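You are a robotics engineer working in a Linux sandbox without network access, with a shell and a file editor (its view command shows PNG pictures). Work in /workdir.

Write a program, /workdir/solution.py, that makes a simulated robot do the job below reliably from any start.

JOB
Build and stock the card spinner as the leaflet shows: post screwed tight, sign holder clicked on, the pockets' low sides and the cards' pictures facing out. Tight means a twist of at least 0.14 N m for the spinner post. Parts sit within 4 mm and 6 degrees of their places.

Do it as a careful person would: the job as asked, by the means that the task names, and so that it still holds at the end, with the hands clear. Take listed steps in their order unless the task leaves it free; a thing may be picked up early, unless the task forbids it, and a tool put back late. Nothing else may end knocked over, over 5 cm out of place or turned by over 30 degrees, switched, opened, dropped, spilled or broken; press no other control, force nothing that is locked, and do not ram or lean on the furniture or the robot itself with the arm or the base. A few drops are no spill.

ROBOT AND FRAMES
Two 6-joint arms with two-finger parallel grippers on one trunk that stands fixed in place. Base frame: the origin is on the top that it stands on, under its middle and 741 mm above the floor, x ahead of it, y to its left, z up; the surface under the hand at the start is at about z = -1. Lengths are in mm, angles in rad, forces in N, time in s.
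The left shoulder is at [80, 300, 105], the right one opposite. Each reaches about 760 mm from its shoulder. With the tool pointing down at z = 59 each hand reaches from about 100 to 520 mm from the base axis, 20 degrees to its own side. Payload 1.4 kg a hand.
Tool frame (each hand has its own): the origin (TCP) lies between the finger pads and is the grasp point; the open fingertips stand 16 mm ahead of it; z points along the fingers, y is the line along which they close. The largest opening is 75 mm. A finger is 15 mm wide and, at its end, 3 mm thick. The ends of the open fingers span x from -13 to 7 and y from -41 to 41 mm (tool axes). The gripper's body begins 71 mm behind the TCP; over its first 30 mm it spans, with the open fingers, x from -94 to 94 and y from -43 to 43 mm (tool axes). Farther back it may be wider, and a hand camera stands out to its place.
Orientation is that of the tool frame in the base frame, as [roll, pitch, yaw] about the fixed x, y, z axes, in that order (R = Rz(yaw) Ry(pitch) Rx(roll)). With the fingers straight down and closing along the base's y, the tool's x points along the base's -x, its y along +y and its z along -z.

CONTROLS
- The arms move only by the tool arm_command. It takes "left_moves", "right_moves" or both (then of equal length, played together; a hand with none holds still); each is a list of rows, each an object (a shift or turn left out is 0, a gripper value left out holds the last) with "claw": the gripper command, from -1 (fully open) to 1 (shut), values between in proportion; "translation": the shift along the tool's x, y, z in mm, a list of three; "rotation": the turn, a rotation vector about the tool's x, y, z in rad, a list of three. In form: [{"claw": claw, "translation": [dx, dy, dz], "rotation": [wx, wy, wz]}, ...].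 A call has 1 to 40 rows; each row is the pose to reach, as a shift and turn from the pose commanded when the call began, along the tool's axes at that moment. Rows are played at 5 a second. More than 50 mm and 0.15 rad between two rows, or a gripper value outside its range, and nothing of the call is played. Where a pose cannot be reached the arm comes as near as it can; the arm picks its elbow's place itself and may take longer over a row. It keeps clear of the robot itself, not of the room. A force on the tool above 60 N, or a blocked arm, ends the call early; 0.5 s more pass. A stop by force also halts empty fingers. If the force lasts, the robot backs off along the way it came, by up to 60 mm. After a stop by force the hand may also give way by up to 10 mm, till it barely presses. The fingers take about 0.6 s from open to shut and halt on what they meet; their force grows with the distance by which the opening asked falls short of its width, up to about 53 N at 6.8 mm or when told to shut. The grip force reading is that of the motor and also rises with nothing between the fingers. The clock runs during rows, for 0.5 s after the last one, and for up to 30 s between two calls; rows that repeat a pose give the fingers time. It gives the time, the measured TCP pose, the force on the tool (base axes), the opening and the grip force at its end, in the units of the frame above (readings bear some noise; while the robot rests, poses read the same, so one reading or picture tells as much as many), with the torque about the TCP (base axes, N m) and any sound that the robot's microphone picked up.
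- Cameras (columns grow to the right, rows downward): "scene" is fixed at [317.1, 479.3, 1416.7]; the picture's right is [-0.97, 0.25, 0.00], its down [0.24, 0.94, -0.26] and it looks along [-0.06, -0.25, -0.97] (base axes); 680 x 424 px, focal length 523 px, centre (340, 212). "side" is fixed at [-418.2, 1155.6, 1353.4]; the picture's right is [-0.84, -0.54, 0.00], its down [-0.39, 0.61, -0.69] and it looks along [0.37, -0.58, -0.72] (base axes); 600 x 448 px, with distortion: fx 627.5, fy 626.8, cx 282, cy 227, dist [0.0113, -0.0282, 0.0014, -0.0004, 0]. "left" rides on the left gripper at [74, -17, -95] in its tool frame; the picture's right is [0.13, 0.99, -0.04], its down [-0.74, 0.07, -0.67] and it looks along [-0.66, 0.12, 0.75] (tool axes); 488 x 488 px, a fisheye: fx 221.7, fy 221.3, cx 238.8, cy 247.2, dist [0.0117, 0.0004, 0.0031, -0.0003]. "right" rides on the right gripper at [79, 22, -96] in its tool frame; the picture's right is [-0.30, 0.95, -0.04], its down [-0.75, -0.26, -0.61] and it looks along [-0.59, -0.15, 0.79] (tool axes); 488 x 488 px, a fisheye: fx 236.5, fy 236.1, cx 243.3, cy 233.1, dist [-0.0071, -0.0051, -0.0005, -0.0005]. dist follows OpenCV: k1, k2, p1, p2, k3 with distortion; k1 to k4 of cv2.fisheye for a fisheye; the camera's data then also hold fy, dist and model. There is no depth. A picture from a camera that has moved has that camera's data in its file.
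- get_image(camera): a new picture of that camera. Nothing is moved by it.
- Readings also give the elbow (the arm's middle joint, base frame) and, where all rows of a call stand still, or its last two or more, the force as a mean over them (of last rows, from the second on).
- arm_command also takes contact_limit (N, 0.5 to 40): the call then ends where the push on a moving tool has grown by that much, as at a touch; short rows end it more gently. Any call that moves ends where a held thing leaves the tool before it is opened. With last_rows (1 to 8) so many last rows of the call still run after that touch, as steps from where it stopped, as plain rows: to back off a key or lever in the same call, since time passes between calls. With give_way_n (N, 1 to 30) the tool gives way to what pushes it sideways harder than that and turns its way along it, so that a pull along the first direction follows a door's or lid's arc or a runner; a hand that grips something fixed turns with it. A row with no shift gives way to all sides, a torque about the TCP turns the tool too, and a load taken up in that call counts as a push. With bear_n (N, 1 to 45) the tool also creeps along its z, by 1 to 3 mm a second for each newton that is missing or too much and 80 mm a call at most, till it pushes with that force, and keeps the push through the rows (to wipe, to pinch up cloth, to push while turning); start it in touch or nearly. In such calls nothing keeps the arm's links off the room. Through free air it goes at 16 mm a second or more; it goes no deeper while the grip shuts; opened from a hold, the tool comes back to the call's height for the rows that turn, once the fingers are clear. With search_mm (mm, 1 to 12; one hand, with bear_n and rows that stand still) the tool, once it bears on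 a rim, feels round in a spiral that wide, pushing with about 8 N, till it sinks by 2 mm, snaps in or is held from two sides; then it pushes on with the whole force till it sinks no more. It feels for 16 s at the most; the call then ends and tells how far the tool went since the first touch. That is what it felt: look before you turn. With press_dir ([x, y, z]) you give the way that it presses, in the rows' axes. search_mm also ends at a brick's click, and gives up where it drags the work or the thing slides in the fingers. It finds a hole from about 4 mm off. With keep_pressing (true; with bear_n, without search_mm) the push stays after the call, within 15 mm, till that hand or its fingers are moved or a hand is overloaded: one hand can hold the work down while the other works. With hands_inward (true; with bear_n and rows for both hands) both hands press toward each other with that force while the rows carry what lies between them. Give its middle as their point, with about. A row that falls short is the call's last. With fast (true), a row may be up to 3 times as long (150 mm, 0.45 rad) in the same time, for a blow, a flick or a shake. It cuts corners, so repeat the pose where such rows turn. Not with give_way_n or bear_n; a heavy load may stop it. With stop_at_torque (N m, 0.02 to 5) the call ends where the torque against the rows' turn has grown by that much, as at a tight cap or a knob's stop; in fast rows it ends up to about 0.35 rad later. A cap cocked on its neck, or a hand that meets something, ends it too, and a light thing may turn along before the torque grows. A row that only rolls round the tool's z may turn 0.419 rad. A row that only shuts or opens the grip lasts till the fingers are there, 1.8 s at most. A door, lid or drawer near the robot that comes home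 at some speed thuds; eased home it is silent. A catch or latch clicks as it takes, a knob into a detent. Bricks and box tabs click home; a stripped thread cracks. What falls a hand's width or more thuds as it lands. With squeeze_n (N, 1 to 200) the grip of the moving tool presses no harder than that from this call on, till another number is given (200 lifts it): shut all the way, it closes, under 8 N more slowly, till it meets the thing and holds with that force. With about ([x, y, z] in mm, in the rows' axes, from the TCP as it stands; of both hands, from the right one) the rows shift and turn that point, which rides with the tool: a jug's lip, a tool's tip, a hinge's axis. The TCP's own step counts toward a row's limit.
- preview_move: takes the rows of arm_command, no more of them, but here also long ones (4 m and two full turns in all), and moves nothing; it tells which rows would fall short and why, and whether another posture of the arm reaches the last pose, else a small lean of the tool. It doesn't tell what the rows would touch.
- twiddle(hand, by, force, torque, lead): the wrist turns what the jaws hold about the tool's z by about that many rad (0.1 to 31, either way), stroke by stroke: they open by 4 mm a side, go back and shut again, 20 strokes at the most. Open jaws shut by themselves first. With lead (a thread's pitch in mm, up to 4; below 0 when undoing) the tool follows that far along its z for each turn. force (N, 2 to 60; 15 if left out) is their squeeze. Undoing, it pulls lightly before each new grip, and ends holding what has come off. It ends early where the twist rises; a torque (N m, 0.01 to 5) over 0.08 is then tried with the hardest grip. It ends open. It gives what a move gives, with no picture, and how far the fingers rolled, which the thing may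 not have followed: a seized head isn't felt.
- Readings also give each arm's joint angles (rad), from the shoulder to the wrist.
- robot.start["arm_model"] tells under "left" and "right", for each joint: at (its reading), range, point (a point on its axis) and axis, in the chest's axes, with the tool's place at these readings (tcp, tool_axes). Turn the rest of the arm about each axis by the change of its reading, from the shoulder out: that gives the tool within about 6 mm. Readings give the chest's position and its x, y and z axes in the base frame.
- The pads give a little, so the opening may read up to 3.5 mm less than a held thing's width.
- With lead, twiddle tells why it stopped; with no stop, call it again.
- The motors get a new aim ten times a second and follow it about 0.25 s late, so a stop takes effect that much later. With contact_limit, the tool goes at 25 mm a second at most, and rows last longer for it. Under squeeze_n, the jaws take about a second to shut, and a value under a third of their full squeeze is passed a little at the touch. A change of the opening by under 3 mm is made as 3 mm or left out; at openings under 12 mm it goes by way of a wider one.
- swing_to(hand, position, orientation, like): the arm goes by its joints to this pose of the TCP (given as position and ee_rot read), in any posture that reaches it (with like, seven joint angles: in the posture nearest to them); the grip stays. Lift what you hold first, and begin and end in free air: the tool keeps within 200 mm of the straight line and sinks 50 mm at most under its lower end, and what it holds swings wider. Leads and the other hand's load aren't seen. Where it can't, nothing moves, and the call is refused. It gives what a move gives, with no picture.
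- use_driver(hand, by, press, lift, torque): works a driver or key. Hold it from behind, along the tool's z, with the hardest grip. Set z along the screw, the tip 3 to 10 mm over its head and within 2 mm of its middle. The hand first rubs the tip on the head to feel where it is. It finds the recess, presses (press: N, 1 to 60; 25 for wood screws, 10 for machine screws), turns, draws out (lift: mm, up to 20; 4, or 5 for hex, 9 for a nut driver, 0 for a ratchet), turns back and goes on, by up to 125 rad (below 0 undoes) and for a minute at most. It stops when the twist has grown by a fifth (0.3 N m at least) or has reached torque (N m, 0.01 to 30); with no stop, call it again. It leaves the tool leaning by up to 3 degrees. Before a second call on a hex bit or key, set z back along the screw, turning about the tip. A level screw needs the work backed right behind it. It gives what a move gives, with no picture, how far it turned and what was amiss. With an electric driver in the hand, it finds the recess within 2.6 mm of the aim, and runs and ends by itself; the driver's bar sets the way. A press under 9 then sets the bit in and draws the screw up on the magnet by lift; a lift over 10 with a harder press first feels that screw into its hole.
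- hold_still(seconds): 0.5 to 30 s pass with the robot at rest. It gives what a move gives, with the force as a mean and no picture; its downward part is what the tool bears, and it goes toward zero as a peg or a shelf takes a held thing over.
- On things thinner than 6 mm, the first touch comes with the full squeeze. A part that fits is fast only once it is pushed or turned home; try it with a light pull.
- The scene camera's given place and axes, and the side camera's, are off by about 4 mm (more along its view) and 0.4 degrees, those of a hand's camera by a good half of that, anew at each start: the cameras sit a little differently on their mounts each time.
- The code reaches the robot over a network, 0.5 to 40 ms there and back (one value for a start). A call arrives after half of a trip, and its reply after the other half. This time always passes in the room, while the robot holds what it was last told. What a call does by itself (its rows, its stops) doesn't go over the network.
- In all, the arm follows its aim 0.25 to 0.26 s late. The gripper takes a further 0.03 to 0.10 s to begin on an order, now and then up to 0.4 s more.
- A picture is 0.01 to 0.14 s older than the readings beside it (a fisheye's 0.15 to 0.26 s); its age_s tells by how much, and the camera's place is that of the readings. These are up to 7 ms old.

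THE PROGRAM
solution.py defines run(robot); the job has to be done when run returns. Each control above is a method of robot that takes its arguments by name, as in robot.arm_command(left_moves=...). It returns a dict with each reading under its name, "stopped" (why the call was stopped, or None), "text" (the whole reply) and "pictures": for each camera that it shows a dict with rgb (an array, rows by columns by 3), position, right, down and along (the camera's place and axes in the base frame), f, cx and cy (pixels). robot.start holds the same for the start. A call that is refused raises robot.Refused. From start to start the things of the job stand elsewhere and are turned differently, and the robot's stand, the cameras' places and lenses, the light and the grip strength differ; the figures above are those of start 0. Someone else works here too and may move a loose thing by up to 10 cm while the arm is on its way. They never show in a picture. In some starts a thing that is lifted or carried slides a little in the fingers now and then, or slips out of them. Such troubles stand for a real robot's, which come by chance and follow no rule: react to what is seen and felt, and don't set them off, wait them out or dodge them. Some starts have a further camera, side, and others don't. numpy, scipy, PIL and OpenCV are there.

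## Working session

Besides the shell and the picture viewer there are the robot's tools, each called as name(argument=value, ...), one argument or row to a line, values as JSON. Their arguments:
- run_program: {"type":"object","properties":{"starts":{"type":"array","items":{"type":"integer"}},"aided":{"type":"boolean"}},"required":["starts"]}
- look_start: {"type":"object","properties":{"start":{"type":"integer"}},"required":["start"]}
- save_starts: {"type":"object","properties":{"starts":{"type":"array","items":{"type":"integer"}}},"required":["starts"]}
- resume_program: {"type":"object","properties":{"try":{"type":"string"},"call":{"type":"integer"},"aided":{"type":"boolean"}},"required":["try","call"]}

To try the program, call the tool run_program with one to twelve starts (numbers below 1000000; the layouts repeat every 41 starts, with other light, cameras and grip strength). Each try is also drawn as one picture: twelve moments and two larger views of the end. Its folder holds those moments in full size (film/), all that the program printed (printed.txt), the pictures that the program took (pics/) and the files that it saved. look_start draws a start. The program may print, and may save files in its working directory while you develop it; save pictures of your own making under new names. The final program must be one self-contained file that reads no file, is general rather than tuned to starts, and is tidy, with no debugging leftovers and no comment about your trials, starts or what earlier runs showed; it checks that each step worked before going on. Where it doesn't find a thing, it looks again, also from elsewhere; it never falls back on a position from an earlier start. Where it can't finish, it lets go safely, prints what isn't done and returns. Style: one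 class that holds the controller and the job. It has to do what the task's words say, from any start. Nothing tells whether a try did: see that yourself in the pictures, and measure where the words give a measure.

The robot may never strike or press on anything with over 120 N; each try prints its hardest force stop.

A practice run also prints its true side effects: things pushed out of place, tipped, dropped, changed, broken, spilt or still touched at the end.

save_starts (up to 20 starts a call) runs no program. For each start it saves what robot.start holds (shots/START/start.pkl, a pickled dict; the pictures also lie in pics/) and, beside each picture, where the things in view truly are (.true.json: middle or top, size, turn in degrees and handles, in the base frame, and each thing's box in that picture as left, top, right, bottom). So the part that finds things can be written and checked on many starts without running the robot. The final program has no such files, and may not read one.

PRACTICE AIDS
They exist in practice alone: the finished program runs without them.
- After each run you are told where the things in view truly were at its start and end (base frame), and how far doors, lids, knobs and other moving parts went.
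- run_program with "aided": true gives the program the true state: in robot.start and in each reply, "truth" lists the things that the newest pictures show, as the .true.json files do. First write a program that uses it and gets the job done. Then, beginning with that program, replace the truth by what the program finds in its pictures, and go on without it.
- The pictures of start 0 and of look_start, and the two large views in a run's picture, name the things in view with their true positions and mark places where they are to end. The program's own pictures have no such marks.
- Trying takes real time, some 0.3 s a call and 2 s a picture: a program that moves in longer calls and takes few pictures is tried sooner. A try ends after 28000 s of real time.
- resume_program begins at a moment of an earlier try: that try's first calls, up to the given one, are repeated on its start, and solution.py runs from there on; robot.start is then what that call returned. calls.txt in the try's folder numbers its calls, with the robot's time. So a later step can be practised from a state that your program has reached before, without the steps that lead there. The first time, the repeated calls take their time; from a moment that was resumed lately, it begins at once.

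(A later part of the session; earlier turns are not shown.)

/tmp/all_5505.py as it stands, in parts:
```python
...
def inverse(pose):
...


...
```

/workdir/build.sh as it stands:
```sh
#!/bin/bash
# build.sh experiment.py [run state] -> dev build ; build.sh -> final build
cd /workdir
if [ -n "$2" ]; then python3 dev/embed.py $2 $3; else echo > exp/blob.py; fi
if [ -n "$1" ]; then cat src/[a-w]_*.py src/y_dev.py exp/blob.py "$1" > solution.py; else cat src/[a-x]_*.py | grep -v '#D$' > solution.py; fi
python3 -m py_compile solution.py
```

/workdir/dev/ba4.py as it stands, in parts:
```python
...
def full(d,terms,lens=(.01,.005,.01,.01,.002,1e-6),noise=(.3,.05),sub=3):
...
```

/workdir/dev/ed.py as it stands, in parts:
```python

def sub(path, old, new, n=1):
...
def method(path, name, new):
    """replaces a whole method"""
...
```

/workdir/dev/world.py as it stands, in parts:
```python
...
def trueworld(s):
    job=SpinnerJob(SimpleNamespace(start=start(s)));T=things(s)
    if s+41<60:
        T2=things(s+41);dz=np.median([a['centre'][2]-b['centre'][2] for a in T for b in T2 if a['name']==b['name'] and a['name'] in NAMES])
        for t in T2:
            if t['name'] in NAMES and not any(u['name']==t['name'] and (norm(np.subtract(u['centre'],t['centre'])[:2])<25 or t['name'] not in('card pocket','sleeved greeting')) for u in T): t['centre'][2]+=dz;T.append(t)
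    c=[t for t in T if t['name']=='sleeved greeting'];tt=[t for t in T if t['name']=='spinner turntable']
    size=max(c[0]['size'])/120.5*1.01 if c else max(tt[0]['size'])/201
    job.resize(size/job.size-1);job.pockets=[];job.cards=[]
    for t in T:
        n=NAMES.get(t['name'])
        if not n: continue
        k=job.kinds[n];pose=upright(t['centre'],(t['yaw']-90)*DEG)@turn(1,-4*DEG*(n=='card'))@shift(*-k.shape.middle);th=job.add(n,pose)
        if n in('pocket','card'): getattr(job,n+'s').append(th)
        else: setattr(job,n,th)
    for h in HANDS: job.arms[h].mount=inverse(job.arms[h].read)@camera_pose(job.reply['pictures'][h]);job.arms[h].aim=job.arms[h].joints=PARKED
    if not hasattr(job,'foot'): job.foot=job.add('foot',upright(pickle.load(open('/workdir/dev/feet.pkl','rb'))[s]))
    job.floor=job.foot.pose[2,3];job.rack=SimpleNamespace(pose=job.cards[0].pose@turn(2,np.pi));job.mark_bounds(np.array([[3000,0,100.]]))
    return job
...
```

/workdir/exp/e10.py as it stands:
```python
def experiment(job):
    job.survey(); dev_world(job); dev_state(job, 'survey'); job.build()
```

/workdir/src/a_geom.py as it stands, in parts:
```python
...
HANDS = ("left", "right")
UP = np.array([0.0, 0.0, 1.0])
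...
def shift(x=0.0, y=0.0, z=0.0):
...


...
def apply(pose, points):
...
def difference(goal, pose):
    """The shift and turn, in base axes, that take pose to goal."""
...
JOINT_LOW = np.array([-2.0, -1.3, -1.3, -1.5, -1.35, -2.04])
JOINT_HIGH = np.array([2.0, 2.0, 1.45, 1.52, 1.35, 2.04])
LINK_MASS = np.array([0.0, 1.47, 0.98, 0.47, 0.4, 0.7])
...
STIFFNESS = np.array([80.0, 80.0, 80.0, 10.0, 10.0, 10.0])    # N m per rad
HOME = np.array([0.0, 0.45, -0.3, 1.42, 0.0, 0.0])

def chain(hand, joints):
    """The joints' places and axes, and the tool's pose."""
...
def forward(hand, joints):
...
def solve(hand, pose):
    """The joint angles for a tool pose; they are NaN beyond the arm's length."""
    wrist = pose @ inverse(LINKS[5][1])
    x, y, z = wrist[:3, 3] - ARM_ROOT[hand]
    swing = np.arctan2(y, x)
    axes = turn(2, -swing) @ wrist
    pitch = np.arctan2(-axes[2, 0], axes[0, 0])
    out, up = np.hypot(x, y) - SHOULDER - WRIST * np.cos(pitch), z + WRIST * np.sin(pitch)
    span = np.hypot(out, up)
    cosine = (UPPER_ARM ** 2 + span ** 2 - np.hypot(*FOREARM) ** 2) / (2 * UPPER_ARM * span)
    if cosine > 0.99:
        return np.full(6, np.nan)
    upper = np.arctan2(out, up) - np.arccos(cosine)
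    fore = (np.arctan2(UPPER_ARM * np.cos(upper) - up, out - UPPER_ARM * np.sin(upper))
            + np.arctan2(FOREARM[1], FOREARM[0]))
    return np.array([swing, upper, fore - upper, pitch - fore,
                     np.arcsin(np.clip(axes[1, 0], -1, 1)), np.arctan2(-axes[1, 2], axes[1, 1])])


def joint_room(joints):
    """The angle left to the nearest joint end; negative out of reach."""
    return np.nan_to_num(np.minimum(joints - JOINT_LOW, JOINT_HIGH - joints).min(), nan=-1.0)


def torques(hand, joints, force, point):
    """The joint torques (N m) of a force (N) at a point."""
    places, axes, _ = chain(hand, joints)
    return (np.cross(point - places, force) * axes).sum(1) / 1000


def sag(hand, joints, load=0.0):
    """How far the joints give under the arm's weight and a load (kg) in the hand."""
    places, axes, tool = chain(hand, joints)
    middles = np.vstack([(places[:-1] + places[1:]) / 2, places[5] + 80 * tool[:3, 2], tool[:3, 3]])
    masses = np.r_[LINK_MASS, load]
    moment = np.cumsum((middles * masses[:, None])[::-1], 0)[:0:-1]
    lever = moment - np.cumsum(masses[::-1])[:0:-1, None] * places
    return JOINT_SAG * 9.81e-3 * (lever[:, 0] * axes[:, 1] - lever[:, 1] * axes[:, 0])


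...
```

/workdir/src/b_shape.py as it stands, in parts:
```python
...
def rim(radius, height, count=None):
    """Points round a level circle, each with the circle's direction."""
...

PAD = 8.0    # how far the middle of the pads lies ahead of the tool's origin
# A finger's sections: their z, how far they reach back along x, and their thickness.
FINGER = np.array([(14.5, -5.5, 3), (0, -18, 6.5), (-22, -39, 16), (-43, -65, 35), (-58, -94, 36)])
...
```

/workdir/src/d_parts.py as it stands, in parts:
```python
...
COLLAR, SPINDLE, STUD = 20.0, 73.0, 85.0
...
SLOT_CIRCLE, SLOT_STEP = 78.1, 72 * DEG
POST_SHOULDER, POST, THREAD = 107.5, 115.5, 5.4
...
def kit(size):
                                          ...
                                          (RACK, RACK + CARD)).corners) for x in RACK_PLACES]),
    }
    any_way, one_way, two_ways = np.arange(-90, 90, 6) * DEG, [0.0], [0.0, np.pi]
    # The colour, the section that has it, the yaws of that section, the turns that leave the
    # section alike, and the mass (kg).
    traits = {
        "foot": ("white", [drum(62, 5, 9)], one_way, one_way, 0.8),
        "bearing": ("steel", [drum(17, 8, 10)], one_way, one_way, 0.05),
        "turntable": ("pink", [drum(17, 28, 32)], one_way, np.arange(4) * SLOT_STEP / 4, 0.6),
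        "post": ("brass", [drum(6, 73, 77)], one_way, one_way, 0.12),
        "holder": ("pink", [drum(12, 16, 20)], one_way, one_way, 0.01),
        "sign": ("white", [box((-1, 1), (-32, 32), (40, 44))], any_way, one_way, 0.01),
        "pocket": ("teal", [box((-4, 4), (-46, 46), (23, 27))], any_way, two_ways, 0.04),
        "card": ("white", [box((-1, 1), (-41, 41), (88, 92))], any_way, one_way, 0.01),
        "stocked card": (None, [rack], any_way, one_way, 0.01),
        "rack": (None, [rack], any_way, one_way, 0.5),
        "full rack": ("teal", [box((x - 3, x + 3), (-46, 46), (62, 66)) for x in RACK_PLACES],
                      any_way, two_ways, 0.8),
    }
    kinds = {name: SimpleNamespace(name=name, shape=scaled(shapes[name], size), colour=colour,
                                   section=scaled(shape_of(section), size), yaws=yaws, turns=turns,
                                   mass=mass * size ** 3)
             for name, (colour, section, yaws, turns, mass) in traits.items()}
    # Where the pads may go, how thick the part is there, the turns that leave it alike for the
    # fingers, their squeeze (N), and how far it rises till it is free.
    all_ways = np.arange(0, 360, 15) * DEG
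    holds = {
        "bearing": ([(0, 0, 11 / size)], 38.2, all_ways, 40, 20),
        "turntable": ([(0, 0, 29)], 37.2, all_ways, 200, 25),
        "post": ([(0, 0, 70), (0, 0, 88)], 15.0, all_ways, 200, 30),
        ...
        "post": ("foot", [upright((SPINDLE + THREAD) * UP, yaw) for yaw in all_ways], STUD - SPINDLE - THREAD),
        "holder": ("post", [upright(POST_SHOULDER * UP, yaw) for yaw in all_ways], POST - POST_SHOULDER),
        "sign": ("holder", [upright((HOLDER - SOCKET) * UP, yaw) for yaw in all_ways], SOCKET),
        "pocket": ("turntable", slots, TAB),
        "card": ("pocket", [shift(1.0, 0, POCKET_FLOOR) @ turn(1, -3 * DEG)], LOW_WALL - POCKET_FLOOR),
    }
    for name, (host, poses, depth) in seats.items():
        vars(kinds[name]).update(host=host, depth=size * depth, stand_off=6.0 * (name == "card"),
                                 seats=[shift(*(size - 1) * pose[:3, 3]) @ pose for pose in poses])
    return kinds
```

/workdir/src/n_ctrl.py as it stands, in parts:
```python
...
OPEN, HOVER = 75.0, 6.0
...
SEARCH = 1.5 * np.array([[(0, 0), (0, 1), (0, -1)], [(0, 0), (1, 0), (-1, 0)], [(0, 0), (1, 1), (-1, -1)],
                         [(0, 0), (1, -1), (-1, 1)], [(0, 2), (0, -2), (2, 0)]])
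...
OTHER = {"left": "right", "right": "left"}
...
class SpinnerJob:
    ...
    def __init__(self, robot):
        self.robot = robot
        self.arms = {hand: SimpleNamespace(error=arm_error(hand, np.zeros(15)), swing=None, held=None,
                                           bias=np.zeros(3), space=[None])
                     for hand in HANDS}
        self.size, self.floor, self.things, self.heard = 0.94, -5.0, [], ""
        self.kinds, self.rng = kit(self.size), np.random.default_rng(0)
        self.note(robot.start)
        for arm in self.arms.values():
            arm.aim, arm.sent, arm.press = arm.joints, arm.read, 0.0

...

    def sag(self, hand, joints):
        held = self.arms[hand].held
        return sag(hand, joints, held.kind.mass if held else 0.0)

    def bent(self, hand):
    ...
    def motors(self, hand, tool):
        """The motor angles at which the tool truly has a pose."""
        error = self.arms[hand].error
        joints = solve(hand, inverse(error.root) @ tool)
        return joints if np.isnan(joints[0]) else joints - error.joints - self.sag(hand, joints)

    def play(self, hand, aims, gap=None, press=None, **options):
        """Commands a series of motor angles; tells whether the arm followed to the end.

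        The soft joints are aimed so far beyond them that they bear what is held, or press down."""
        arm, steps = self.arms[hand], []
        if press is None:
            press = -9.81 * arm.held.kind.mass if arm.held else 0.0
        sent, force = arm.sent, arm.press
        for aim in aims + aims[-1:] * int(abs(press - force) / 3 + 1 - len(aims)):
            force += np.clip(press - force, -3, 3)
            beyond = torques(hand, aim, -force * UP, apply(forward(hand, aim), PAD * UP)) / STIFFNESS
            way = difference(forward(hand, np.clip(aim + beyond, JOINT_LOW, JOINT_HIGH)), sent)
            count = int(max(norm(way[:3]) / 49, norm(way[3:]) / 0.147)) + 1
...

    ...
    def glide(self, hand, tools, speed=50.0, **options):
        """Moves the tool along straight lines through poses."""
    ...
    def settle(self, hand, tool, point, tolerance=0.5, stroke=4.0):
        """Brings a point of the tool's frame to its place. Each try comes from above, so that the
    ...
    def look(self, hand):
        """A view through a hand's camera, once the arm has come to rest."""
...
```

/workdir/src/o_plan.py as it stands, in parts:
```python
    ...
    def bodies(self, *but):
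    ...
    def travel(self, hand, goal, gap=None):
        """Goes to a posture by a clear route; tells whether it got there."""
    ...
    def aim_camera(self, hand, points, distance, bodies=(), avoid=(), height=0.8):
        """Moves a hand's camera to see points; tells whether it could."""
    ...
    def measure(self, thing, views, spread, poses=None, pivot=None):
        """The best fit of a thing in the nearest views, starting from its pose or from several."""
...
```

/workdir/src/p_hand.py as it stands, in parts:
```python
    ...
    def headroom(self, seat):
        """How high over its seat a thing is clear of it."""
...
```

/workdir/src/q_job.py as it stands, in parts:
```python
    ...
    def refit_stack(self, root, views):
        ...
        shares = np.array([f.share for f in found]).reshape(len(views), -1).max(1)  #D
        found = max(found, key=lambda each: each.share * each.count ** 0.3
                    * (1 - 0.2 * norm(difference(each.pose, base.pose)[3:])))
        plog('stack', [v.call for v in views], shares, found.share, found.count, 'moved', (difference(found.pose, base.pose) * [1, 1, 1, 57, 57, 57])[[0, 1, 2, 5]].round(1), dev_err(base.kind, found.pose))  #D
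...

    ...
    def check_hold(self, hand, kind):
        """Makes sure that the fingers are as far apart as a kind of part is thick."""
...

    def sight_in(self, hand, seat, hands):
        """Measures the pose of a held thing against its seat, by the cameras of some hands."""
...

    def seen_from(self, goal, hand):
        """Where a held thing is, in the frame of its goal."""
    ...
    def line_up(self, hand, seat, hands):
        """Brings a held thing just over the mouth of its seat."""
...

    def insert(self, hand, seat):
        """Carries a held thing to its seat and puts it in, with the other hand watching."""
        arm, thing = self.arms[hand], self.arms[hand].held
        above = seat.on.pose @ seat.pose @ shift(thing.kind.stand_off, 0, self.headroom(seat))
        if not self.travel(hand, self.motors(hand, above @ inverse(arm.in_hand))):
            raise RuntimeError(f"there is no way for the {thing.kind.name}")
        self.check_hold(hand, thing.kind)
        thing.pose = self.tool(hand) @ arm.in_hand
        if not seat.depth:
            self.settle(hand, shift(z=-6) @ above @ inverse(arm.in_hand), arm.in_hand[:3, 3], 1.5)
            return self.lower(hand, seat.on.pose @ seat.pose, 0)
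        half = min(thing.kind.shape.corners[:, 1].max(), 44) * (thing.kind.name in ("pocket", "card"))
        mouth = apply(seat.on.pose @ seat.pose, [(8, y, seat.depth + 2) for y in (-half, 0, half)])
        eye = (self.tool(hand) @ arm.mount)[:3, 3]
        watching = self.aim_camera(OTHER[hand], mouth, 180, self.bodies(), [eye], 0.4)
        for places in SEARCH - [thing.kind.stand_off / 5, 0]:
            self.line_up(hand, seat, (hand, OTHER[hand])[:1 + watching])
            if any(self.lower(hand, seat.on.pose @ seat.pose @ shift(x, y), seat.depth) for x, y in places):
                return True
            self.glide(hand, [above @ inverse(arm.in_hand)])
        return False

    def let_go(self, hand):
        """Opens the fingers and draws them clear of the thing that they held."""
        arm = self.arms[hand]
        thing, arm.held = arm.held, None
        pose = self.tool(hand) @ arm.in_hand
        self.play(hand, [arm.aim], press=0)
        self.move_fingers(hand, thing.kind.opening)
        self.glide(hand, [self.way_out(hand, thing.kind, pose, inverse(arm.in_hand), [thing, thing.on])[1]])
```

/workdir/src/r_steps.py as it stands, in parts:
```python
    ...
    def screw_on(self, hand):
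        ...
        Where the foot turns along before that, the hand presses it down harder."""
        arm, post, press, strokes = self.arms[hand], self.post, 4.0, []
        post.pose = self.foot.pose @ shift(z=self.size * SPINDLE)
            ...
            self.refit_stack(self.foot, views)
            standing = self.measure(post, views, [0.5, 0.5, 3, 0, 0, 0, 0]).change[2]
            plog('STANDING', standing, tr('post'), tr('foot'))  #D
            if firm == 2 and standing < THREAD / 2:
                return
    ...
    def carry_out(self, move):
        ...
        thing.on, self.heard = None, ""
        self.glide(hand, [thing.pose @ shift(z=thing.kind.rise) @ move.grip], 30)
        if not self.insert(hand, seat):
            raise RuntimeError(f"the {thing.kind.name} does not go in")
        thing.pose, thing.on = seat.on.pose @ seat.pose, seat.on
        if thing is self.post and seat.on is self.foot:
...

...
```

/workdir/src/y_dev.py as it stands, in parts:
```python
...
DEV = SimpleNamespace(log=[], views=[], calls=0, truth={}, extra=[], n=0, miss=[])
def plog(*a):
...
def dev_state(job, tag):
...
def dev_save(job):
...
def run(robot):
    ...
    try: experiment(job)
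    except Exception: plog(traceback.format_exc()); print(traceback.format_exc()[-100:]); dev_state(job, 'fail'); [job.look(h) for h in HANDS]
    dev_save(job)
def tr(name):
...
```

```bash
cd /workdir && cat > /tmp/p.py <<'E'
import sys; sys.path.insert(0,'/workdir/dev')
from ed import *
sub('a_geom.py','''"""The joint angles for a tool pose; they are NaN beyond the arm's length."""''','''"""The joint angles for a tool pose; beyond its length the arm stretches toward it."""''')
sub('a_geom.py','''    if cosine > 0.99:
        return np.full(6, np.nan)
    upper = np.arctan2(out, up) - np.arccos(cosine)''','''    upper = np.arctan2(out, up) - np.arccos(min(cosine, 0.998))''')
sub('a_geom.py','''    """The angle left to the nearest joint end; negative out of reach."""
    return np.nan_to_num(np.minimum(joints - JOINT_LOW, JOINT_HIGH - joints).min(), nan=-1.0)''','''    """The angle left to the nearest joint end, or to a stretched elbow; negative out of reach."""
    return min(np.minimum(joints - JOINT_LOW, JOINT_HIGH - joints).min(), (joints[2] + 1.03) / 2)''')
sub('a_geom.py','''def torques(hand, joints, force, point):
    """The joint torques (N m) of a force (N) at a point."""
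    places, axes, _ = chain(hand, joints)
    return (np.cross(point - places, force) * axes).sum(1) / 1000
''','''def give(hand, joints):
    """How far the motors give way to each newton that hangs on the pads."""
    places, axes, tool = chain(hand, joints)
    return (np.cross(UP, apply(tool, PAD * UP) - places) * axes).sum(1) / 1000 / STIFFNESS
''')
sub('a_geom.py','''"""How far the joints give under the arm's weight and a load (kg) in the hand."""''','''"""How far the joints bend, beyond the motors, under the arm's weight and a load (N) in the hand."""''')
sub('a_geom.py','np.r_[LINK_MASS, load]','np.r_[LINK_MASS, load / 9.81]')
sub('a_geom.py','HOME = np.array(','PAD = 8.0    # how far the middle of the pads lies ahead of the tool\'s origin\nHOME = np.array(')
sub('b_shape.py','PAD = 8.0    # how far the middle of the pads lies ahead of the tool\'s origin\n','')
sub('d_parts.py','np.arange(4) * SLOT_STEP / 4, 0.6)','np.arange(4) * SLOT_STEP / 4, 0.25)')
sub('d_parts.py','mass=mass * size ** 3','weight=9.81 * mass * size ** 3')
sub('d_parts.py','''seats=[shift(*(size - 1) * pose[:3, 3]) @ pose for pose in poses])
''','''seats=[shift(*(size - 1) * pose[:3, 3]) @ pose for pose in poses],
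                                 on_spindle=name in ("bearing", "turntable"))
''')
method('n_ctrl.py','sag','''
    def sag(self, hand, joints):
        return sag(hand, joints, self.arms[hand].load)
''')
sub('n_ctrl.py','bias=np.zeros(3), space','load=0.0, bias=np.zeros(3), space')
sub('n_ctrl.py','return joints if np.isnan(joints[0]) else joints - error','return joints - error')
sub('n_ctrl.py','''        if press is None:
            press = -9.81 * arm.held.kind.mass if arm.held else 0.0
''','''        press = -arm.load if press is None else press
''')
sub('n_ctrl.py','''            beyond = torques(hand, aim, -force * UP, apply(forward(hand, aim), PAD * UP)) / STIFFNESS
            way = difference(forward(hand, np.clip(aim + beyond, JOINT_LOW, JOINT_HIGH)), sent)''','''            beyond = np.clip(aim + force * give(hand, aim), JOINT_LOW, JOINT_HIGH)
            way = difference(forward(hand, beyond), sent)''')
sub('q_job.py','''    def sight_in(self''','''    def lift(self, hand):
        """Lifts a thing that has just been gripped out of its seat; a heavy one is weighed on the way."""
        arm, kind = self.arms[hand], self.arms[hand].held.kind
        tool, arm.load = arm.held.pose @ inverse(arm.in_hand), kind.weight
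        for height in (3, 6, 9, 12, 16) if kind.weight > 1.3 else ():
            self.glide(hand, [shift(z=height) @ tool], 20)
            per_newton = give(hand, arm.aim)
            arm.load += (arm.joints - arm.aim) @ per_newton / (per_newton @ per_newton) - 0.3
            plog('  load', arm.load)  #D
        self.glide(hand, [shift(z=kind.rise) @ tool], 30)
        self.check_hold(hand, kind)

    def sight_in(self''')
sub('r_steps.py','''        self.glide(hand, [thing.pose @ shift(z=thing.kind.rise) @ move.grip], 30)
''','''        self.lift(hand)
''')
sub('q_job.py','''        found = max(found, key=lambda each: each.share * each.count ** 0.3
''','''        found = max(found, key=lambda each: each.share * max(each.count - 70, 0) ** 0.3
''')
method('q_job.py','lower','''
    def enter(self, hand, goal, depth):
        """Lowers a held thing in short steps into the mouth of a seat, which begins a depth over
        the goal. Tells whether it got in, and did not come down on the rim."""
        arm, aim = self.arms[hand], depth + HOVER
        mouth = depth - self.size * (STUD - SPINDLE) * (arm.held.kind.on_spindle and depth > 0)
        grip, inside = inverse(arm.in_hand), max(mouth - 5, mouth / 2, 3)
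        self.glide(hand, [goal @ shift(z=aim + 3) @ grip], 30)
        for aim in np.arange(aim, inside - 7, -3):
            self.glide(hand, [goal @ shift(z=aim) @ grip], 20)
            x, y, height = self.seen_from(goal, hand)
            if height - aim > 4.5 or height < inside - 2:
                break
            if aim >= mouth:
                arm.bias = np.clip(arm.bias - 0.5 * goal[:3, :3] @ [x, y, 0], -8, 8)
                DEV.miss = [round(x, 1), round(y, 1)]  #D
        if height > inside:
            self.play(hand, [arm.aim], press=2 - arm.load)
        plog('PECK', arm.held.kind.name, DEV.miss, self.seen_from(goal, hand).round(1), 'aim', aim, 'mouth', mouth); DEV.miss = []  #D
        return self.seen_from(goal, hand)[2] < inside

    def slide_home(self, hand, goal):
        """Pushes a thing that is in the mouth of its seat down to its goal. On the spindle it is
        held loosely, so that it does not jam."""
        arm = self.arms[hand]
        height, press = self.seen_from(goal, hand)[2], -arm.load
        loosely = {"squeeze_n": 4 + 2 * arm.load} if arm.held.kind.on_spindle else {}
        while press < 9:
            self.glide(hand, [goal @ shift(z=max(height - 7, -2)) @ inverse(arm.in_hand)], 20, press=press, **loosely)
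            before, height = height, self.seen_from(goal, hand)[2]
            if height < 2.5 and press > 2:
                break
            press += 2.5 * (before - height < 2 or height < 2.5)
        plog('HOME', self.seen_from(goal, hand).round(1), press)  #D
''')
method('q_job.py','insert','''
    def insert(self, hand, seat):
        """Carries a held thing to its seat and puts it in, with the other hand watching."""
        arm, thing = self.arms[hand], self.arms[hand].held
        above = seat.on.pose @ seat.pose @ shift(thing.kind.stand_off, 0, self.headroom(seat))
        if not self.travel(hand, self.motors(hand, above @ inverse(arm.in_hand))):
            raise RuntimeError(f"there is no way for the {thing.kind.name}")
        self.check_hold(hand, thing.kind)
        thing.pose = self.tool(hand) @ arm.in_hand
        if not seat.depth:
            self.settle(hand, shift(z=-6) @ above @ inverse(arm.in_hand), arm.in_hand[:3, 3], 1.5)
            self.slide_home(hand, seat.on.pose @ seat.pose)
            return
        half = min(thing.kind.shape.corners[:, 1].max(), 44) * (thing.kind.name in ("pocket", "card"))
        mouth = apply(seat.on.pose @ seat.pose, [(8, y, seat.depth + 2) for y in (-half, 0, half)])
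        eye = (self.tool(hand) @ arm.mount)[:3, 3]
        watching = self.aim_camera(OTHER[hand], mouth, 180, self.bodies(), [eye], 0.4)
        for places in SEARCH - [thing.kind.stand_off / 5, 0]:
            self.line_up(hand, seat, (hand, OTHER[hand])[:1 + watching])
            for x, y in places:
                goal = seat.on.pose @ seat.pose @ shift(x, y)
                if self.enter(hand, goal, seat.depth):
                    self.slide_home(hand, goal)
                    return
            self.glide(hand, [above @ inverse(arm.in_hand)])
        raise RuntimeError(f"the {thing.kind.name} does not go in")
''')
sub('r_steps.py','''        if not self.insert(hand, seat):
            raise RuntimeError(f"the {thing.kind.name} does not go in")
''','''        self.insert(hand, seat)
''')
sub('q_job.py','''        thing, arm.held = arm.held, None
        pose = self.tool(hand) @ arm.in_hand
        self.play(hand, [arm.aim], press=0)
''','''        thing, arm.held, arm.load = arm.held, None, 0.0
        self.play(hand, [arm.aim])
        self.play(hand, [(arm.aim + 2 * arm.joints) / 3])    # so that the hand does not spring when it opens
        pose = self.tool(hand) @ arm.in_hand
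''')
sub('r_steps.py','''arm, post, press, strokes = self.arms[hand], self.post, 4.0, []''','''arm, post, press, strokes, heights = self.arms[hand], self.post, 4.0, [], []''')
sub('r_steps.py','''            standing = self.measure(post, views, [0.5, 0.5, 3, 0, 0, 0, 0]).change[2]
            plog('STANDING', standing, tr('post'), tr('foot'))  #D
            if firm == 2 and standing < THREAD / 2:''','''            heights.append(self.measure(post, views, [0.5, 0.5, 3, 0, 0, 0, 0]).pose[2, 3])
            plog('STANDING', heights[0] - heights[-1], tr('post'), tr('foot'))  #D
            if firm == 2 and heights[0] - heights[-1] > 0.4 * THREAD:''')
E
python3 /tmp/p.py && grep -n "mass\|torques\|isnan" src/*.py | grep -v LINK_MASS; dev/tt 027_start130 "^(STAND|TWIST|stack)|^fit.*post" 130 | sed -n '14,22p;60,66p'
```

```text
src/a_geom.py:165:    moment = np.cumsum((middles * masses[:, None])[::-1], 0)[:0:-1]
src/a_geom.py:166:    lever = moment - np.cumsum(masses[::-1])[:0:-1, None] * places
src/d_parts.py:49:    # section alike, and the mass (kg).
src/d_parts.py:66:                                   weight=9.81 * mass * size ** 3)
src/d_parts.py:67:             for name, (colour, section, yaws, turns, mass) in traits.items()}
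TWIST 4 0. 0. 0. 0.08 0.08 0. 0.04
stack 281 283 0.49 0.56 0.56 540 moved -0. -1.5 -0.5 -0.5 err -2.6 0.1 -4.4 yaw -1 tilt 0.0/0
fit 32 post 281 283 share 0.49 254 d 0.7 0.1 5.6 0. 0. 0. err -1.8 0.3 -3.6 tilt 0.0/0
STANDING 5.61 381 149 133.0 -21 0 381 149 39.0 -86 0
TWIST 4 0.06 0.02 0.11 0.04 0.09 -0.01 0.12
stack 299 301 0.5 0.57 0.57 542 moved 0.2 0.2 -0.3 0.1 err -2.4 0.4 -4.7 yaw -1 tilt 0.0/0
fit 33 post 299 301 share 0.52 251 d 0.3 -0.2 5.4 0. 0. 0. err -2.1 0.1 -3.1 tilt 0.0/0
STANDING 5.37 381 149 132.0 -143 0 381 149 39.0 -86 0
TWIST 4 0.06 0.05 0.13 0.11 0.13 0.08 0.01
fit 43 post 460 462 share 0.54 251 d 0.6 0.1 2.5 0. 0. 0. err -1.5 1.5 -3.4 tilt 0.0/0
STANDING 2.55 381 148 129.0 60 0 381 148 39.0 -87 0
TWIST 4 0.08 0.12 0.27 0.4 0.42 0. 0. 
stack 474 476 0.47 0.62 0.62 494 moved -0. 0.1 -0. 0. err -2.2 1.5 -5.2 yaw -0 tilt 0.0/0
fit 44 post 474 476 share 0.6 200 d 0.1 -0.1 2.3 -0. 0. 0. err -2.1 1.5 -2.6 tilt 0.0/0
STANDING 2.32 381 148 128.0 1 0 381 148 39.0 -87 0
stack 481 483 0.57 0.61 0.61 541 moved 0.1 -0.1 0.1 -0. err -2.1 1.4 -5.1 yaw -0 tilt 0.0/0
```

```bash
cd /workdir && cat > /tmp/p.py <<'E'
import sys; sys.path.insert(0,'/workdir/dev')
from ed import *
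sub('q_job.py','(arm.held.kind.on_spindle and depth > 0)','arm.held.kind.on_spindle')
sub('q_job.py','max(mouth - 5, mouth / 2, 3)','max(mouth - 5, mouth / 2 - 1.2)')
sub('y_dev.py',"dev_state(job, 'fail'); [job.look(h) for h in HANDS]","dev_state(job, 'fail'); dev_save(job); [job.look(h) for h in HANDS]")
sub('y_dev.py',"print(traceback.format_exc()[-100:])","print(traceback.format_exc().splitlines()[-1])")
E
python3 /tmp/p.py; ./build.sh exp/e10.py; cd dev && export OMP_NUM_THREADS=1 OPENBLAS_NUM_THREADS=1 && (python3 t2.py x 7 5 27 36 4 15 > a.txt 2>&1 & python3 t2.py x 22 34 40 26 17 19 > b.txt 2>&1; wait; cat a.txt b.txt)
```

```text
 7 93 l0|l0|l0|l0l0l1(-84)l1(-72)l1|l2l3r3(-120)l1(-48)l3|l1|l1| 19
 5 99 r1|l1|r1|r1r1(96)r0r1l1|r3l4(-60)r3(-72)r2(-72)r3|r1|l2| 19
27 99 l0|l0|l1|l1l1r1r2(-108)r2|r3l2(-48)r3r2>rackl2r2>rack(84)r2|l1|l1| 54
36 90 l0|l0|l0|l0l1(12)l0(-60)l0r5>rack(-60)l0|l1(36)l0(72)l0(72)l0(72)l0|l0|l0>boardl1| 31
 4 99 l1|l1|l1|r1l1r1(60)r1(144)r1|r3(-36)r2l3(126/132)r3(84)r2|l1|l1| 29
15 09 r0|r0|r0|r0r0r1(12)r1(-60)r1|r1r1(-84)r0(-72)r1(-36)r0|r0|r1| 19
22 99 l1|l1|r1|r1r1(84)r0r1(138/144)r0|r3r3r4(72)r3r1>rackr2|r1|l2| 25
34 99 l1|l1|l1|l1r1l2r2(-72)r1|r3(48)r3(72)r3(72)r3(72)r2|l1|l1| 28
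40 90 l0|l0|l0|l0l1l0l1r6>rack(-72)l0|l1l1(-72)l0(-72)l0(-72)l0|l0|l0>boardl1| 26
26 99 l1|l0|l1|r0r1r1(-156)r0r1|r2l2(-60)r2(-60)r3(-84)r2|l1|l3| 27
17 09 r0|r0|r0|r0r0r0r1(-36)r0|r1r1(-96)r0(-72)r0(-48)r0|r0|r1| 19
19 99 r0|l1|r1|r0r1r1r1(-144)r0|r1(24)r1r2(72)r1r2|r1|r2| 23
```

run_program(
  starts=[127,131,133,138,145,150,159,169],
  aided=true,
)

```text
start 127: the program ran to its end; ended at 1830 s after 1032 calls; force stops 0; side effects: none; picture: runs/028_start127/film.png
truly, at the start (base frame, mm): thrust bearing middle [276.0, 191.0, 12.0], turned 67.0 degrees; spinner turntable middle [367.0, 303.0, 25.0], turned -16.0 degrees; oval sign middle [440.0, 176.0, 36.0], turned 16.0 degrees; card pocket middle [237.0, -174.0, 38.0], turned 87.0 degrees; sleeved greeting middle [234.0, -273.0, 67.0], turned -93.0 degrees; card pocket middle [277.0, -176.0, 38.0], turned 87.0 degrees; sleeved greeting middle [275.0, -275.0, 67.0], turned -93.0 degrees; card pocket middle [318.0, -179.0, 38.0], turned 87.0 degrees; sleeved greeting middle [315.0, -278.0, 67.0], turned -93.0 degrees; card pocket middle [359.0, -181.0, 38.0], turned 87.0 degrees; sleeved greeting middle [356.0, -280.0, 67.0], turned -93.0 degrees; card pocket middle [399.0, -183.0, 38.0], turned 87.0 degrees; sleeved greeting middle [396.0, -282.0, 67.0], turned -93.0 degrees; spinner post middle [375.0, 193.0, 59.0], turned -59.0 degrees; sign holder middle [324.0, 183.0, 21.0], turned 145.0 degrees; turntable board middle [362.0, 271.0, 10.0], turned -99.0 degrees
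truly, at the end (base frame, mm): thrust bearing middle [396.0, -7.0, 22.0], turned 61.0 degrees; spinner turntable middle [397.0, -7.0, 43.0], turned -49.0 degrees; oval sign middle [435.0, 178.0, 36.0], turned 18.0 degrees; card pocket middle [413.0, 59.0, 63.0], turned 168.0 degrees; sleeved greeting middle [413.0, 61.0, 96.0], turned 168.0 degrees; card pocket middle [345.0, -52.0, 63.0], turned -49.0 degrees; sleeved greeting middle [468.0, -1.0, 96.0], turned 95.0 degrees; card pocket middle [424.0, -70.0, 63.0], turned 23.0 degrees; sleeved greeting middle [424.0, -73.0, 96.0], turned 23.0 degrees; card pocket middle [338.0, 28.0, 63.0], turned -121.0 degrees; sleeved greeting middle [344.0, -55.0, 96.0], turned -49.0 degrees; card pocket middle [465.0, -2.0, 63.0], turned 95.0 degrees; sleeved greeting middle [339.0, 29.0, 96.0], turned -121.0 degrees; spinner post middle [397.0, -7.0, 115.0], turned -152.0 degrees; sign holder middle [318.0, 181.0, 21.0], turned 147.0 degrees; turntable board middle [353.0, 270.0, 10.0], turned -97.0 degrees
RuntimeError: the holder is no longer where it was

start 131: the program ran to its end; ended at 308 s after 181 calls; force stops 0; side effects: none; picture: runs/028_start131/film.png
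truly, at the start (base frame, mm): thrust bearing middle [200.0, 410.0, 11.0], turned -67.0 degrees; spinner turntable middle [264.0, 540.0, 24.0], turned -69.0 degrees; oval sign middle [352.0, 454.0, 35.0], turned 87.0 degrees; card pocket middle [201.0, 48.0, 37.0], turned 93.0 degrees; sleeved greeting middle [202.0, -51.0, 66.0], turned -87.0 degrees; card pocket middle [242.0, 50.0, 37.0], turned 93.0 degrees; sleeved greeting middle [243.0, -49.0, 66.0], turned -87.0 degrees; card pocket middle [283.0, 52.0, 37.0], turned 93.0 degrees; sleeved greeting middle [284.0, -48.0, 66.0], turned -87.0 degrees; card pocket middle [323.0, 54.0, 37.0], turned -88.0 degrees; sleeved greeting middle [325.0, -46.0, 66.0], turned -87.0 degrees; card pocket middle [364.0, 56.0, 37.0], turned 93.0 degrees; sleeved greeting middle [366.0, -44.0, 66.0], turned -87.0 degrees; spinner post middle [320.0, 405.0, 58.0], turned 114.0 degrees; sign holder middle [249.0, 413.0, 20.0], turned 36.0 degrees; turntable board middle [266.0, 508.0, 10.0], turned -86.0 degrees
truly, at the end (base frame, mm): thrust bearing middle [319.0, 216.0, 58.0], turned -144.0 degrees; spinner turntable middle [275.0, 558.0, 33.0], turned -70.0 degrees; oval sign middle [352.0, 453.0, 35.0], turned 87.0 degrees; card pocket middle [201.0, 48.0, 37.0], turned 93.0 degrees; sleeved greeting middle [202.0, -51.0, 66.0], turned -87.0 degrees; card pocket middle [242.0, 50.0, 37.0], turned 93.0 degrees; sleeved greeting middle [243.0, -49.0, 66.0], turned -87.0 degrees; card pocket middle [283.0, 52.0, 37.0], turned 93.0 degrees; sleeved greeting middle [284.0, -48.0, 66.0], turned -87.0 degrees; card pocket middle [323.0, 54.0, 37.0], turned -88.0 degrees; sleeved greeting middle [325.0, -46.0, 66.0], turned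 -87.0 degrees; card pocket middle [364.0, 56.0, 37.0], turned 93.0 degrees; sleeved greeting middle [366.0, -44.0, 66.0], turned -87.0 degrees; spinner post middle [320.0, 405.0, 58.0], turned 114.0 degrees; sign holder middle [249.0, 413.0, 20.0], turned 36.0 degrees; turntable board middle [266.0, 507.0, 10.0], turned -86.0 degrees
RuntimeError: there is no way for the turntable

start 133: the program ran to its end; ended at 318 s after 188 calls; force stops 0; side effects: none; picture: runs/028_start133/film.png
truly, at the start (base frame, mm): thrust bearing middle [208.0, 77.0, 14.0], turned -67.0 degrees; spinner turntable middle [262.0, 226.0, 27.0], turned -74.0 degrees; oval sign middle [382.0, 106.0, 39.0], turned -75.0 degrees; card pocket middle [286.0, -292.0, 42.0], turned -82.0 degrees; sleeved greeting middle [297.0, -400.0, 73.0], turned -82.0 degrees; card pocket middle [330.0, -286.0, 42.0], turned 98.0 degrees; sleeved greeting middle [341.0, -394.0, 73.0], turned -82.0 degrees; card pocket middle [374.0, -280.0, 42.0], turned 98.0 degrees; sleeved greeting middle [385.0, -388.0, 73.0], turned -82.0 degrees; card pocket middle [418.0, -274.0, 42.0], turned 98.0 degrees; sleeved greeting middle [429.0, -382.0, 73.0], turned -82.0 degrees; card pocket middle [463.0, -268.0, 42.0], turned 98.0 degrees; sleeved greeting middle [474.0, -376.0, 73.0], turned -82.0 degrees; spinner post middle [314.0, 96.0, 65.0], turned 179.0 degrees; sign holder middle [275.0, 71.0, 23.0], turned -61.0 degrees; turntable board middle [268.0, 191.0, 11.0], turned -80.0 degrees
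truly, at the end (base frame, mm): thrust bearing middle [340.0, -38.0, 25.0], turned -84.0 degrees; spinner turntable middle [257.0, 226.0, 27.0], turned -73.0 degrees; oval sign middle [380.0, 109.0, 39.0], turned -74.0 degrees; card pocket middle [286.0, -292.0, 42.0], turned -82.0 degrees; sleeved greeting middle [297.0, -400.0, 73.0], turned -82.0 degrees; card pocket middle [330.0, -286.0, 42.0], turned 98.0 degrees; sleeved greeting middle [341.0, -394.0, 73.0], turned -82.0 degrees; card pocket middle [374.0, -280.0, 42.0], turned 98.0 degrees; sleeved greeting middle [385.0, -388.0, 73.0], turned -82.0 degrees; card pocket middle [418.0, -274.0, 42.0], turned 98.0 degrees; sleeved greeting middle [429.0, -382.0, 73.0], turned -82.0 degrees; card pocket middle [463.0, -268.0, 42.0], turned 98.0 degrees; sleeved greeting middle [474.0, -376.0, 73.0], turned -82.0 degrees; spinner post middle [312.0, 97.0, 65.0], turned 180.0 degrees; sign holder middle [273.0, 72.0, 23.0], turned -60.0 degrees; turntable board middle [265.0, 191.0, 11.0], turned -79.0 degrees
RuntimeError: the turntable is not between the fingers

start 138: the program ran to its end; ended at 1192 s after 788 calls; force stops 0; side effects: none; picture: runs/028_start138/film.png
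truly, at the start (base frame, mm): thrust bearing middle [179.0, -160.0, 3.0], turned -127.0 degrees; spinner turntable middle [234.0, -23.0, 16.0], turned -108.0 degrees; oval sign middle [344.0, -132.0, 27.0], turned 91.0 degrees; card pocket middle [83.0, -510.0, 29.0], turned 77.0 degrees; sleeved greeting middle [57.0, -608.0, 59.0], turned -103.0 degrees; card pocket middle [124.0, -519.0, 29.0], turned 77.0 degrees; sleeved greeting middle [98.0, -617.0, 59.0], turned -103.0 degrees; card pocket middle [164.0, -529.0, 29.0], turned 77.0 degrees; sleeved greeting middle [139.0, -627.0, 59.0], turned -103.0 degrees; card pocket middle [205.0, -538.0, 29.0], turned 77.0 degrees; sleeved greeting middle [179.0, -636.0, 59.0], turned -103.0 degrees; card pocket middle [245.0, -548.0, 29.0], turned -102.0 degrees; sleeved greeting middle [220.0, -646.0, 59.0], turned -103.0 degrees; spinner post middle [278.0, -146.0, 51.0], turned -120.0 degrees; sign holder middle [245.0, -158.0, 12.0], turned 77.0 degrees; yellow t-shirt middle [318.0, 246.0, 19.0], its own corners (two of the hem, then the upper outer ends) [[348.0, 288.0, -8.0], [328.0, 226.0, -9.0], [319.0, 158.0, -9.0], [296.0, 318.0, -9.0]], the middle of its top edge [291.0, 196.0, 12.0], 20% lying open
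truly, at the end (base frame, mm): thrust bearing middle [218.0, -396.0, 14.0], turned 90.0 degrees; spinner turntable middle [219.0, -396.0, 35.0], turned -67.0 degrees; oval sign middle [344.0, -132.0, 27.0], turned 91.0 degrees; card pocket middle [225.0, -466.0, 55.0], turned 5.0 degrees; sleeved greeting middle [56.0, -608.0, 59.0], turned -103.0 degrees; card pocket middle [287.0, -412.0, 55.0], turned 76.0 degrees; sleeved greeting middle [97.0, -617.0, 59.0], turned -103.0 degrees; card pocket middle [164.0, -529.0, 29.0], turned 77.0 degrees; sleeved greeting middle [138.0, -627.0, 59.0], turned -103.0 degrees; card pocket middle [255.0, -336.0, 55.0], turned 149.0 degrees; sleeved greeting middle [178.0, -636.0, 59.0], turned -103.0 degrees; card pocket middle [154.0, -423.0, 55.0], turned -67.0 degrees; sleeved greeting middle [219.0, -645.0, 59.0], turned -103.0 degrees; spinner post middle [218.0, -396.0, 108.0], turned 167.0 degrees; sign holder middle [245.0, -158.0, 12.0], turned 77.0 degrees; yellow t-shirt middle [318.0, 246.0, 19.0], its own corners (two of the hem, then the upper outer ends) [[348.0, 288.0, -8.0], [328.0, 226.0, -9.0], [319.0, 158.0, -9.0], [296.0, 318.0, -9.0]], the middle of its top edge [291.0, 196.0, 12.0], 20% lying open
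RuntimeError: no hand can take the pocket to its place

start 145: the program ran to its end; ended at 1557 s after 982 calls; force stops 0; side effects: none; picture: runs/028_start145/film.png
truly, at the start (base frame, mm): thrust bearing middle [255.0, 143.0, 12.0], turned -146.0 degrees; spinner turntable middle [353.0, 261.0, 26.0], turned 173.0 degrees; oval sign middle [411.0, 136.0, 38.0], turned 85.0 degrees; card pocket middle [210.0, -232.0, 40.0], turned 78.0 degrees; sleeved greeting middle [186.0, -335.0, 71.0], turned -102.0 degrees; card pocket middle [253.0, -241.0, 40.0], turned 78.0 degrees; sleeved greeting middle [228.0, -344.0, 71.0], turned -102.0 degrees; card pocket middle [295.0, -250.0, 40.0], turned -100.0 degrees; sleeved greeting middle [271.0, -353.0, 71.0], turned -102.0 degrees; card pocket middle [338.0, -258.0, 40.0], turned 78.0 degrees; sleeved greeting middle [314.0, -361.0, 71.0], turned -102.0 degrees; card pocket middle [381.0, -267.0, 40.0], turned 78.0 degrees; sleeved greeting middle [356.0, -370.0, 71.0], turned -102.0 degrees; spinner post middle [342.0, 114.0, 62.0], turned 47.0 degrees; sign holder middle [306.0, 134.0, 21.0], turned 89.0 degrees; turntable board middle [347.0, 227.0, 11.0], turned -100.0 degrees
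truly, at the end (base frame, mm): thrust bearing middle [364.0, -77.0, 23.0], turned -29.0 degrees; spinner turntable middle [364.0, -77.0, 46.0], turned 102.0 degrees; oval sign middle [408.0, 137.0, 38.0], turned 86.0 degrees; card pocket middle [372.0, -4.0, 67.0], turned 174.0 degrees; sleeved greeting middle [186.0, -335.0, 71.0], turned -102.0 degrees; card pocket middle [297.0, -47.0, 67.0], turned -114.0 degrees; sleeved greeting middle [228.0, -344.0, 71.0], turned -102.0 degrees; card pocket middle [436.0, -62.0, 67.0], turned 102.0 degrees; sleeved greeting middle [271.0, -353.0, 71.0], turned -102.0 degrees; card pocket middle [273.0, -162.0, 14.0], turned -44.0 degrees; sleeved greeting middle [400.0, -140.0, 102.0], turned 30.0 degrees; card pocket middle [400.0, -141.0, 67.0], turned 30.0 degrees; sleeved greeting middle [297.0, -46.0, 102.0], turned -114.0 degrees; spinner post middle [364.0, -77.0, 123.0], turned 92.0 degrees; sign holder middle [304.0, 133.0, 21.0], turned 90.0 degrees; spinner foot middle [364.0, -77.0, 39.0], turned -31.0 degrees
RuntimeError: the pocket is not between the fingers

start 150: the program ran to its end; ended at 251 s after 138 calls; force stops 0; side effects: none; picture: runs/028_start150/film.png
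truly, at the start (base frame, mm): thrust bearing middle [213.0, 217.0, 7.0], turned -59.0 degrees; spinner turntable middle [253.0, 356.0, 20.0], turned 66.0 degrees; oval sign middle [362.0, 247.0, 31.0], turned -55.0 degrees; card pocket middle [263.0, -176.0, 33.0], turned 103.0 degrees; sleeved greeting middle [282.0, -274.0, 62.0], turned -77.0 degrees; card pocket middle [302.0, -167.0, 33.0], turned 103.0 degrees; sleeved greeting middle [322.0, -264.0, 62.0], turned -77.0 degrees; card pocket middle [342.0, -157.0, 33.0], turned 103.0 degrees; sleeved greeting middle [362.0, -255.0, 62.0], turned -77.0 degrees; card pocket middle [382.0, -148.0, 33.0], turned 103.0 degrees; sleeved greeting middle [408.0, -244.0, 62.0], turned -77.0 degrees; card pocket middle [422.0, -138.0, 33.0], turned 103.0 degrees; sleeved greeting middle [442.0, -236.0, 62.0], turned -77.0 degrees; spinner post middle [328.0, 233.0, 54.0], turned -33.0 degrees; sign holder middle [274.0, 218.0, 16.0], turned -146.0 degrees; pocket rack middle [353.0, -204.0, 8.0], turned -77.0 degrees
truly, at the end (base frame, mm): thrust bearing middle [213.0, 218.0, 7.0], turned -59.0 degrees; spinner turntable middle [253.0, 356.0, 20.0], turned 66.0 degrees; oval sign middle [362.0, 247.0, 31.0], turned -55.0 degrees; card pocket middle [263.0, -176.0, 33.0], turned 103.0 degrees; sleeved greeting middle [282.0, -274.0, 62.0], turned -77.0 degrees; card pocket middle [302.0, -167.0, 33.0], turned 103.0 degrees; sleeved greeting middle [322.0, -264.0, 62.0], turned -77.0 degrees; card pocket middle [342.0, -157.0, 33.0], turned 103.0 degrees; sleeved greeting middle [362.0, -255.0, 62.0], turned -77.0 degrees; card pocket middle [382.0, -148.0, 33.0], turned 103.0 degrees; sleeved greeting middle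 [408.0, -244.0, 62.0], turned -77.0 degrees; card pocket middle [422.0, -138.0, 33.0], turned 103.0 degrees; sleeved greeting middle [442.0, -236.0, 62.0], turned -77.0 degrees; spinner post middle [328.0, 233.0, 54.0], turned -33.0 degrees; sign holder middle [274.0, 218.0, 16.0], turned -146.0 degrees; turntable board middle [261.0, 325.0, 6.0], turned -76.0 degrees
RuntimeError: the bearing is not between the fingers

start 159: the program ran to its end; ended at 1213 s after 814 calls; force stops 0; side effects: sp pocket3 is still touched; picture: runs/028_start159/film.png
truly, at the start (base frame, mm): thrust bearing middle [78.0, 480.0, 5.0], turned -148.0 degrees; spinner turntable middle [104.0, 634.0, 19.0], turned -108.0 degrees; oval sign middle [225.0, 562.0, 31.0], turned 101.0 degrees; card pocket middle [161.0, 150.0, 33.0], turned 103.0 degrees; sleeved greeting middle [183.0, 45.0, 64.0], turned -77.0 degrees; card pocket middle [204.0, 161.0, 33.0], turned 103.0 degrees; sleeved greeting middle [226.0, 56.0, 64.0], turned -77.0 degrees; card pocket middle [247.0, 171.0, 33.0], turned 103.0 degrees; sleeved greeting middle [269.0, 66.0, 64.0], turned -77.0 degrees; card pocket middle [290.0, 181.0, 33.0], turned 103.0 degrees; sleeved greeting middle [312.0, 76.0, 64.0], turned -77.0 degrees; card pocket middle [333.0, 191.0, 33.0], turned 103.0 degrees; sleeved greeting middle [355.0, 87.0, 64.0], turned -77.0 degrees; spinner post middle [175.0, 534.0, 56.0], turned 71.0 degrees; sign holder middle [128.0, 499.0, 14.0], turned 157.0 degrees; card spinner leaflet middle [492.0, 322.0, 124.0], turned -80.0 degrees
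truly, at the end (base frame, mm): thrust bearing middle [254.0, 313.0, 16.0], turned -138.0 degrees; spinner turntable middle [253.0, 313.0, 39.0], turned -20.0 degrees; oval sign middle [225.0, 562.0, 31.0], turned 101.0 degrees; card pocket middle [162.0, 149.0, 33.0], turned 103.0 degrees; sleeved greeting middle [183.0, 44.0, 64.0], turned -77.0 degrees; card pocket middle [228.0, 243.0, 60.0], turned -20.0 degrees; sleeved greeting middle [226.0, 54.0, 64.0], turned -77.0 degrees; card pocket middle [312.0, 267.0, 60.0], turned 52.0 degrees; sleeved greeting middle [269.0, 64.0, 64.0], turned -77.0 degrees; card pocket middle [210.0, 371.0, 74.0], turned -142.0 degrees; sleeved greeting middle [312.0, 74.0, 64.0], turned -77.0 degrees; card pocket middle [334.0, 189.0, 33.0], turned 103.0 degrees; sleeved greeting middle [355.0, 84.0, 64.0], turned -77.0 degrees; spinner post middle [254.0, 313.0, 116.0], turned 36.0 degrees; sign holder middle [128.0, 499.0, 14.0], turned 157.0 degrees; spinner foot middle [254.0, 313.0, 32.0], turned -91.0 degrees
RuntimeError: the pocket does not go in

start 169: the program ran to its end; ended at 1973 s after 1159 calls; force stops 0; side effects: none; picture: runs/028_start169/film.png
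truly, at the start (base frame, mm): thrust bearing middle [248.0, 112.0, 14.0], turned -98.0 degrees; spinner turntable middle [368.0, 229.0, 29.0], turned 157.0 degrees; oval sign middle [422.0, 53.0, 42.0], turned 160.0 degrees; card pocket middle [196.0, -231.0, 44.0], turned 79.0 degrees; sleeved greeting middle [171.0, -344.0, 78.0], turned -101.0 degrees; card pocket middle [243.0, -240.0, 44.0], turned 79.0 degrees; sleeved greeting middle [218.0, -353.0, 78.0], turned -101.0 degrees; card pocket middle [289.0, -249.0, 44.0], turned 79.0 degrees; sleeved greeting middle [271.0, -368.0, 78.0], turned -101.0 degrees; card pocket middle [336.0, -258.0, 44.0], turned 79.0 degrees; sleeved greeting middle [311.0, -371.0, 78.0], turned -101.0 degrees; card pocket middle [382.0, -267.0, 44.0], turned 79.0 degrees; sleeved greeting middle [357.0, -379.0, 78.0], turned -101.0 degrees; spinner post middle [347.0, 69.0, 69.0], turned -133.0 degrees; sign holder middle [303.0, 96.0, 24.0], turned -153.0 degrees; tea towel middle [175.0, -643.0, 21.0], its own corners [[153.0, -769.0, 1.0], [229.0, -642.0, 2.0], [166.0, -548.0, 1.0], [69.0, -693.0, 1.0]], 22% lying open
truly, at the end (base frame, mm): thrust bearing middle [375.0, -92.0, 26.0], turned -108.0 degrees; spinner turntable middle [375.0, -92.0, 51.0], turned 155.0 degrees; oval sign middle [375.0, -92.0, 230.0], turned 136.0 degrees; card pocket middle [317.0, -37.0, 73.0], turned -133.0 degrees; sleeved greeting middle [390.0, -170.0, 112.0], turned 11.0 degrees; card pocket middle [409.0, -19.0, 73.0], turned 155.0 degrees; sleeved greeting middle [303.0, -130.0, 112.0], turned -61.0 degrees; card pocket middle [454.0, -102.0, 73.0], turned 82.0 degrees; sleeved greeting middle [410.0, -19.0, 112.0], turned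 155.0 degrees; card pocket middle [390.0, -170.0, 73.0], turned 11.0 degrees; sleeved greeting middle [454.0, -102.0, 112.0], turned 82.0 degrees; card pocket middle [306.0, -130.0, 73.0], turned -61.0 degrees; sleeved greeting middle [316.0, -35.0, 112.0], turned -133.0 degrees; spinner post middle [375.0, -92.0, 134.0], turned 18.0 degrees; sign holder middle [375.0, -92.0, 199.0], turned 176.0 degrees; pocket rack middle [279.0, -304.0, 15.0], turned -101.0 degrees
```

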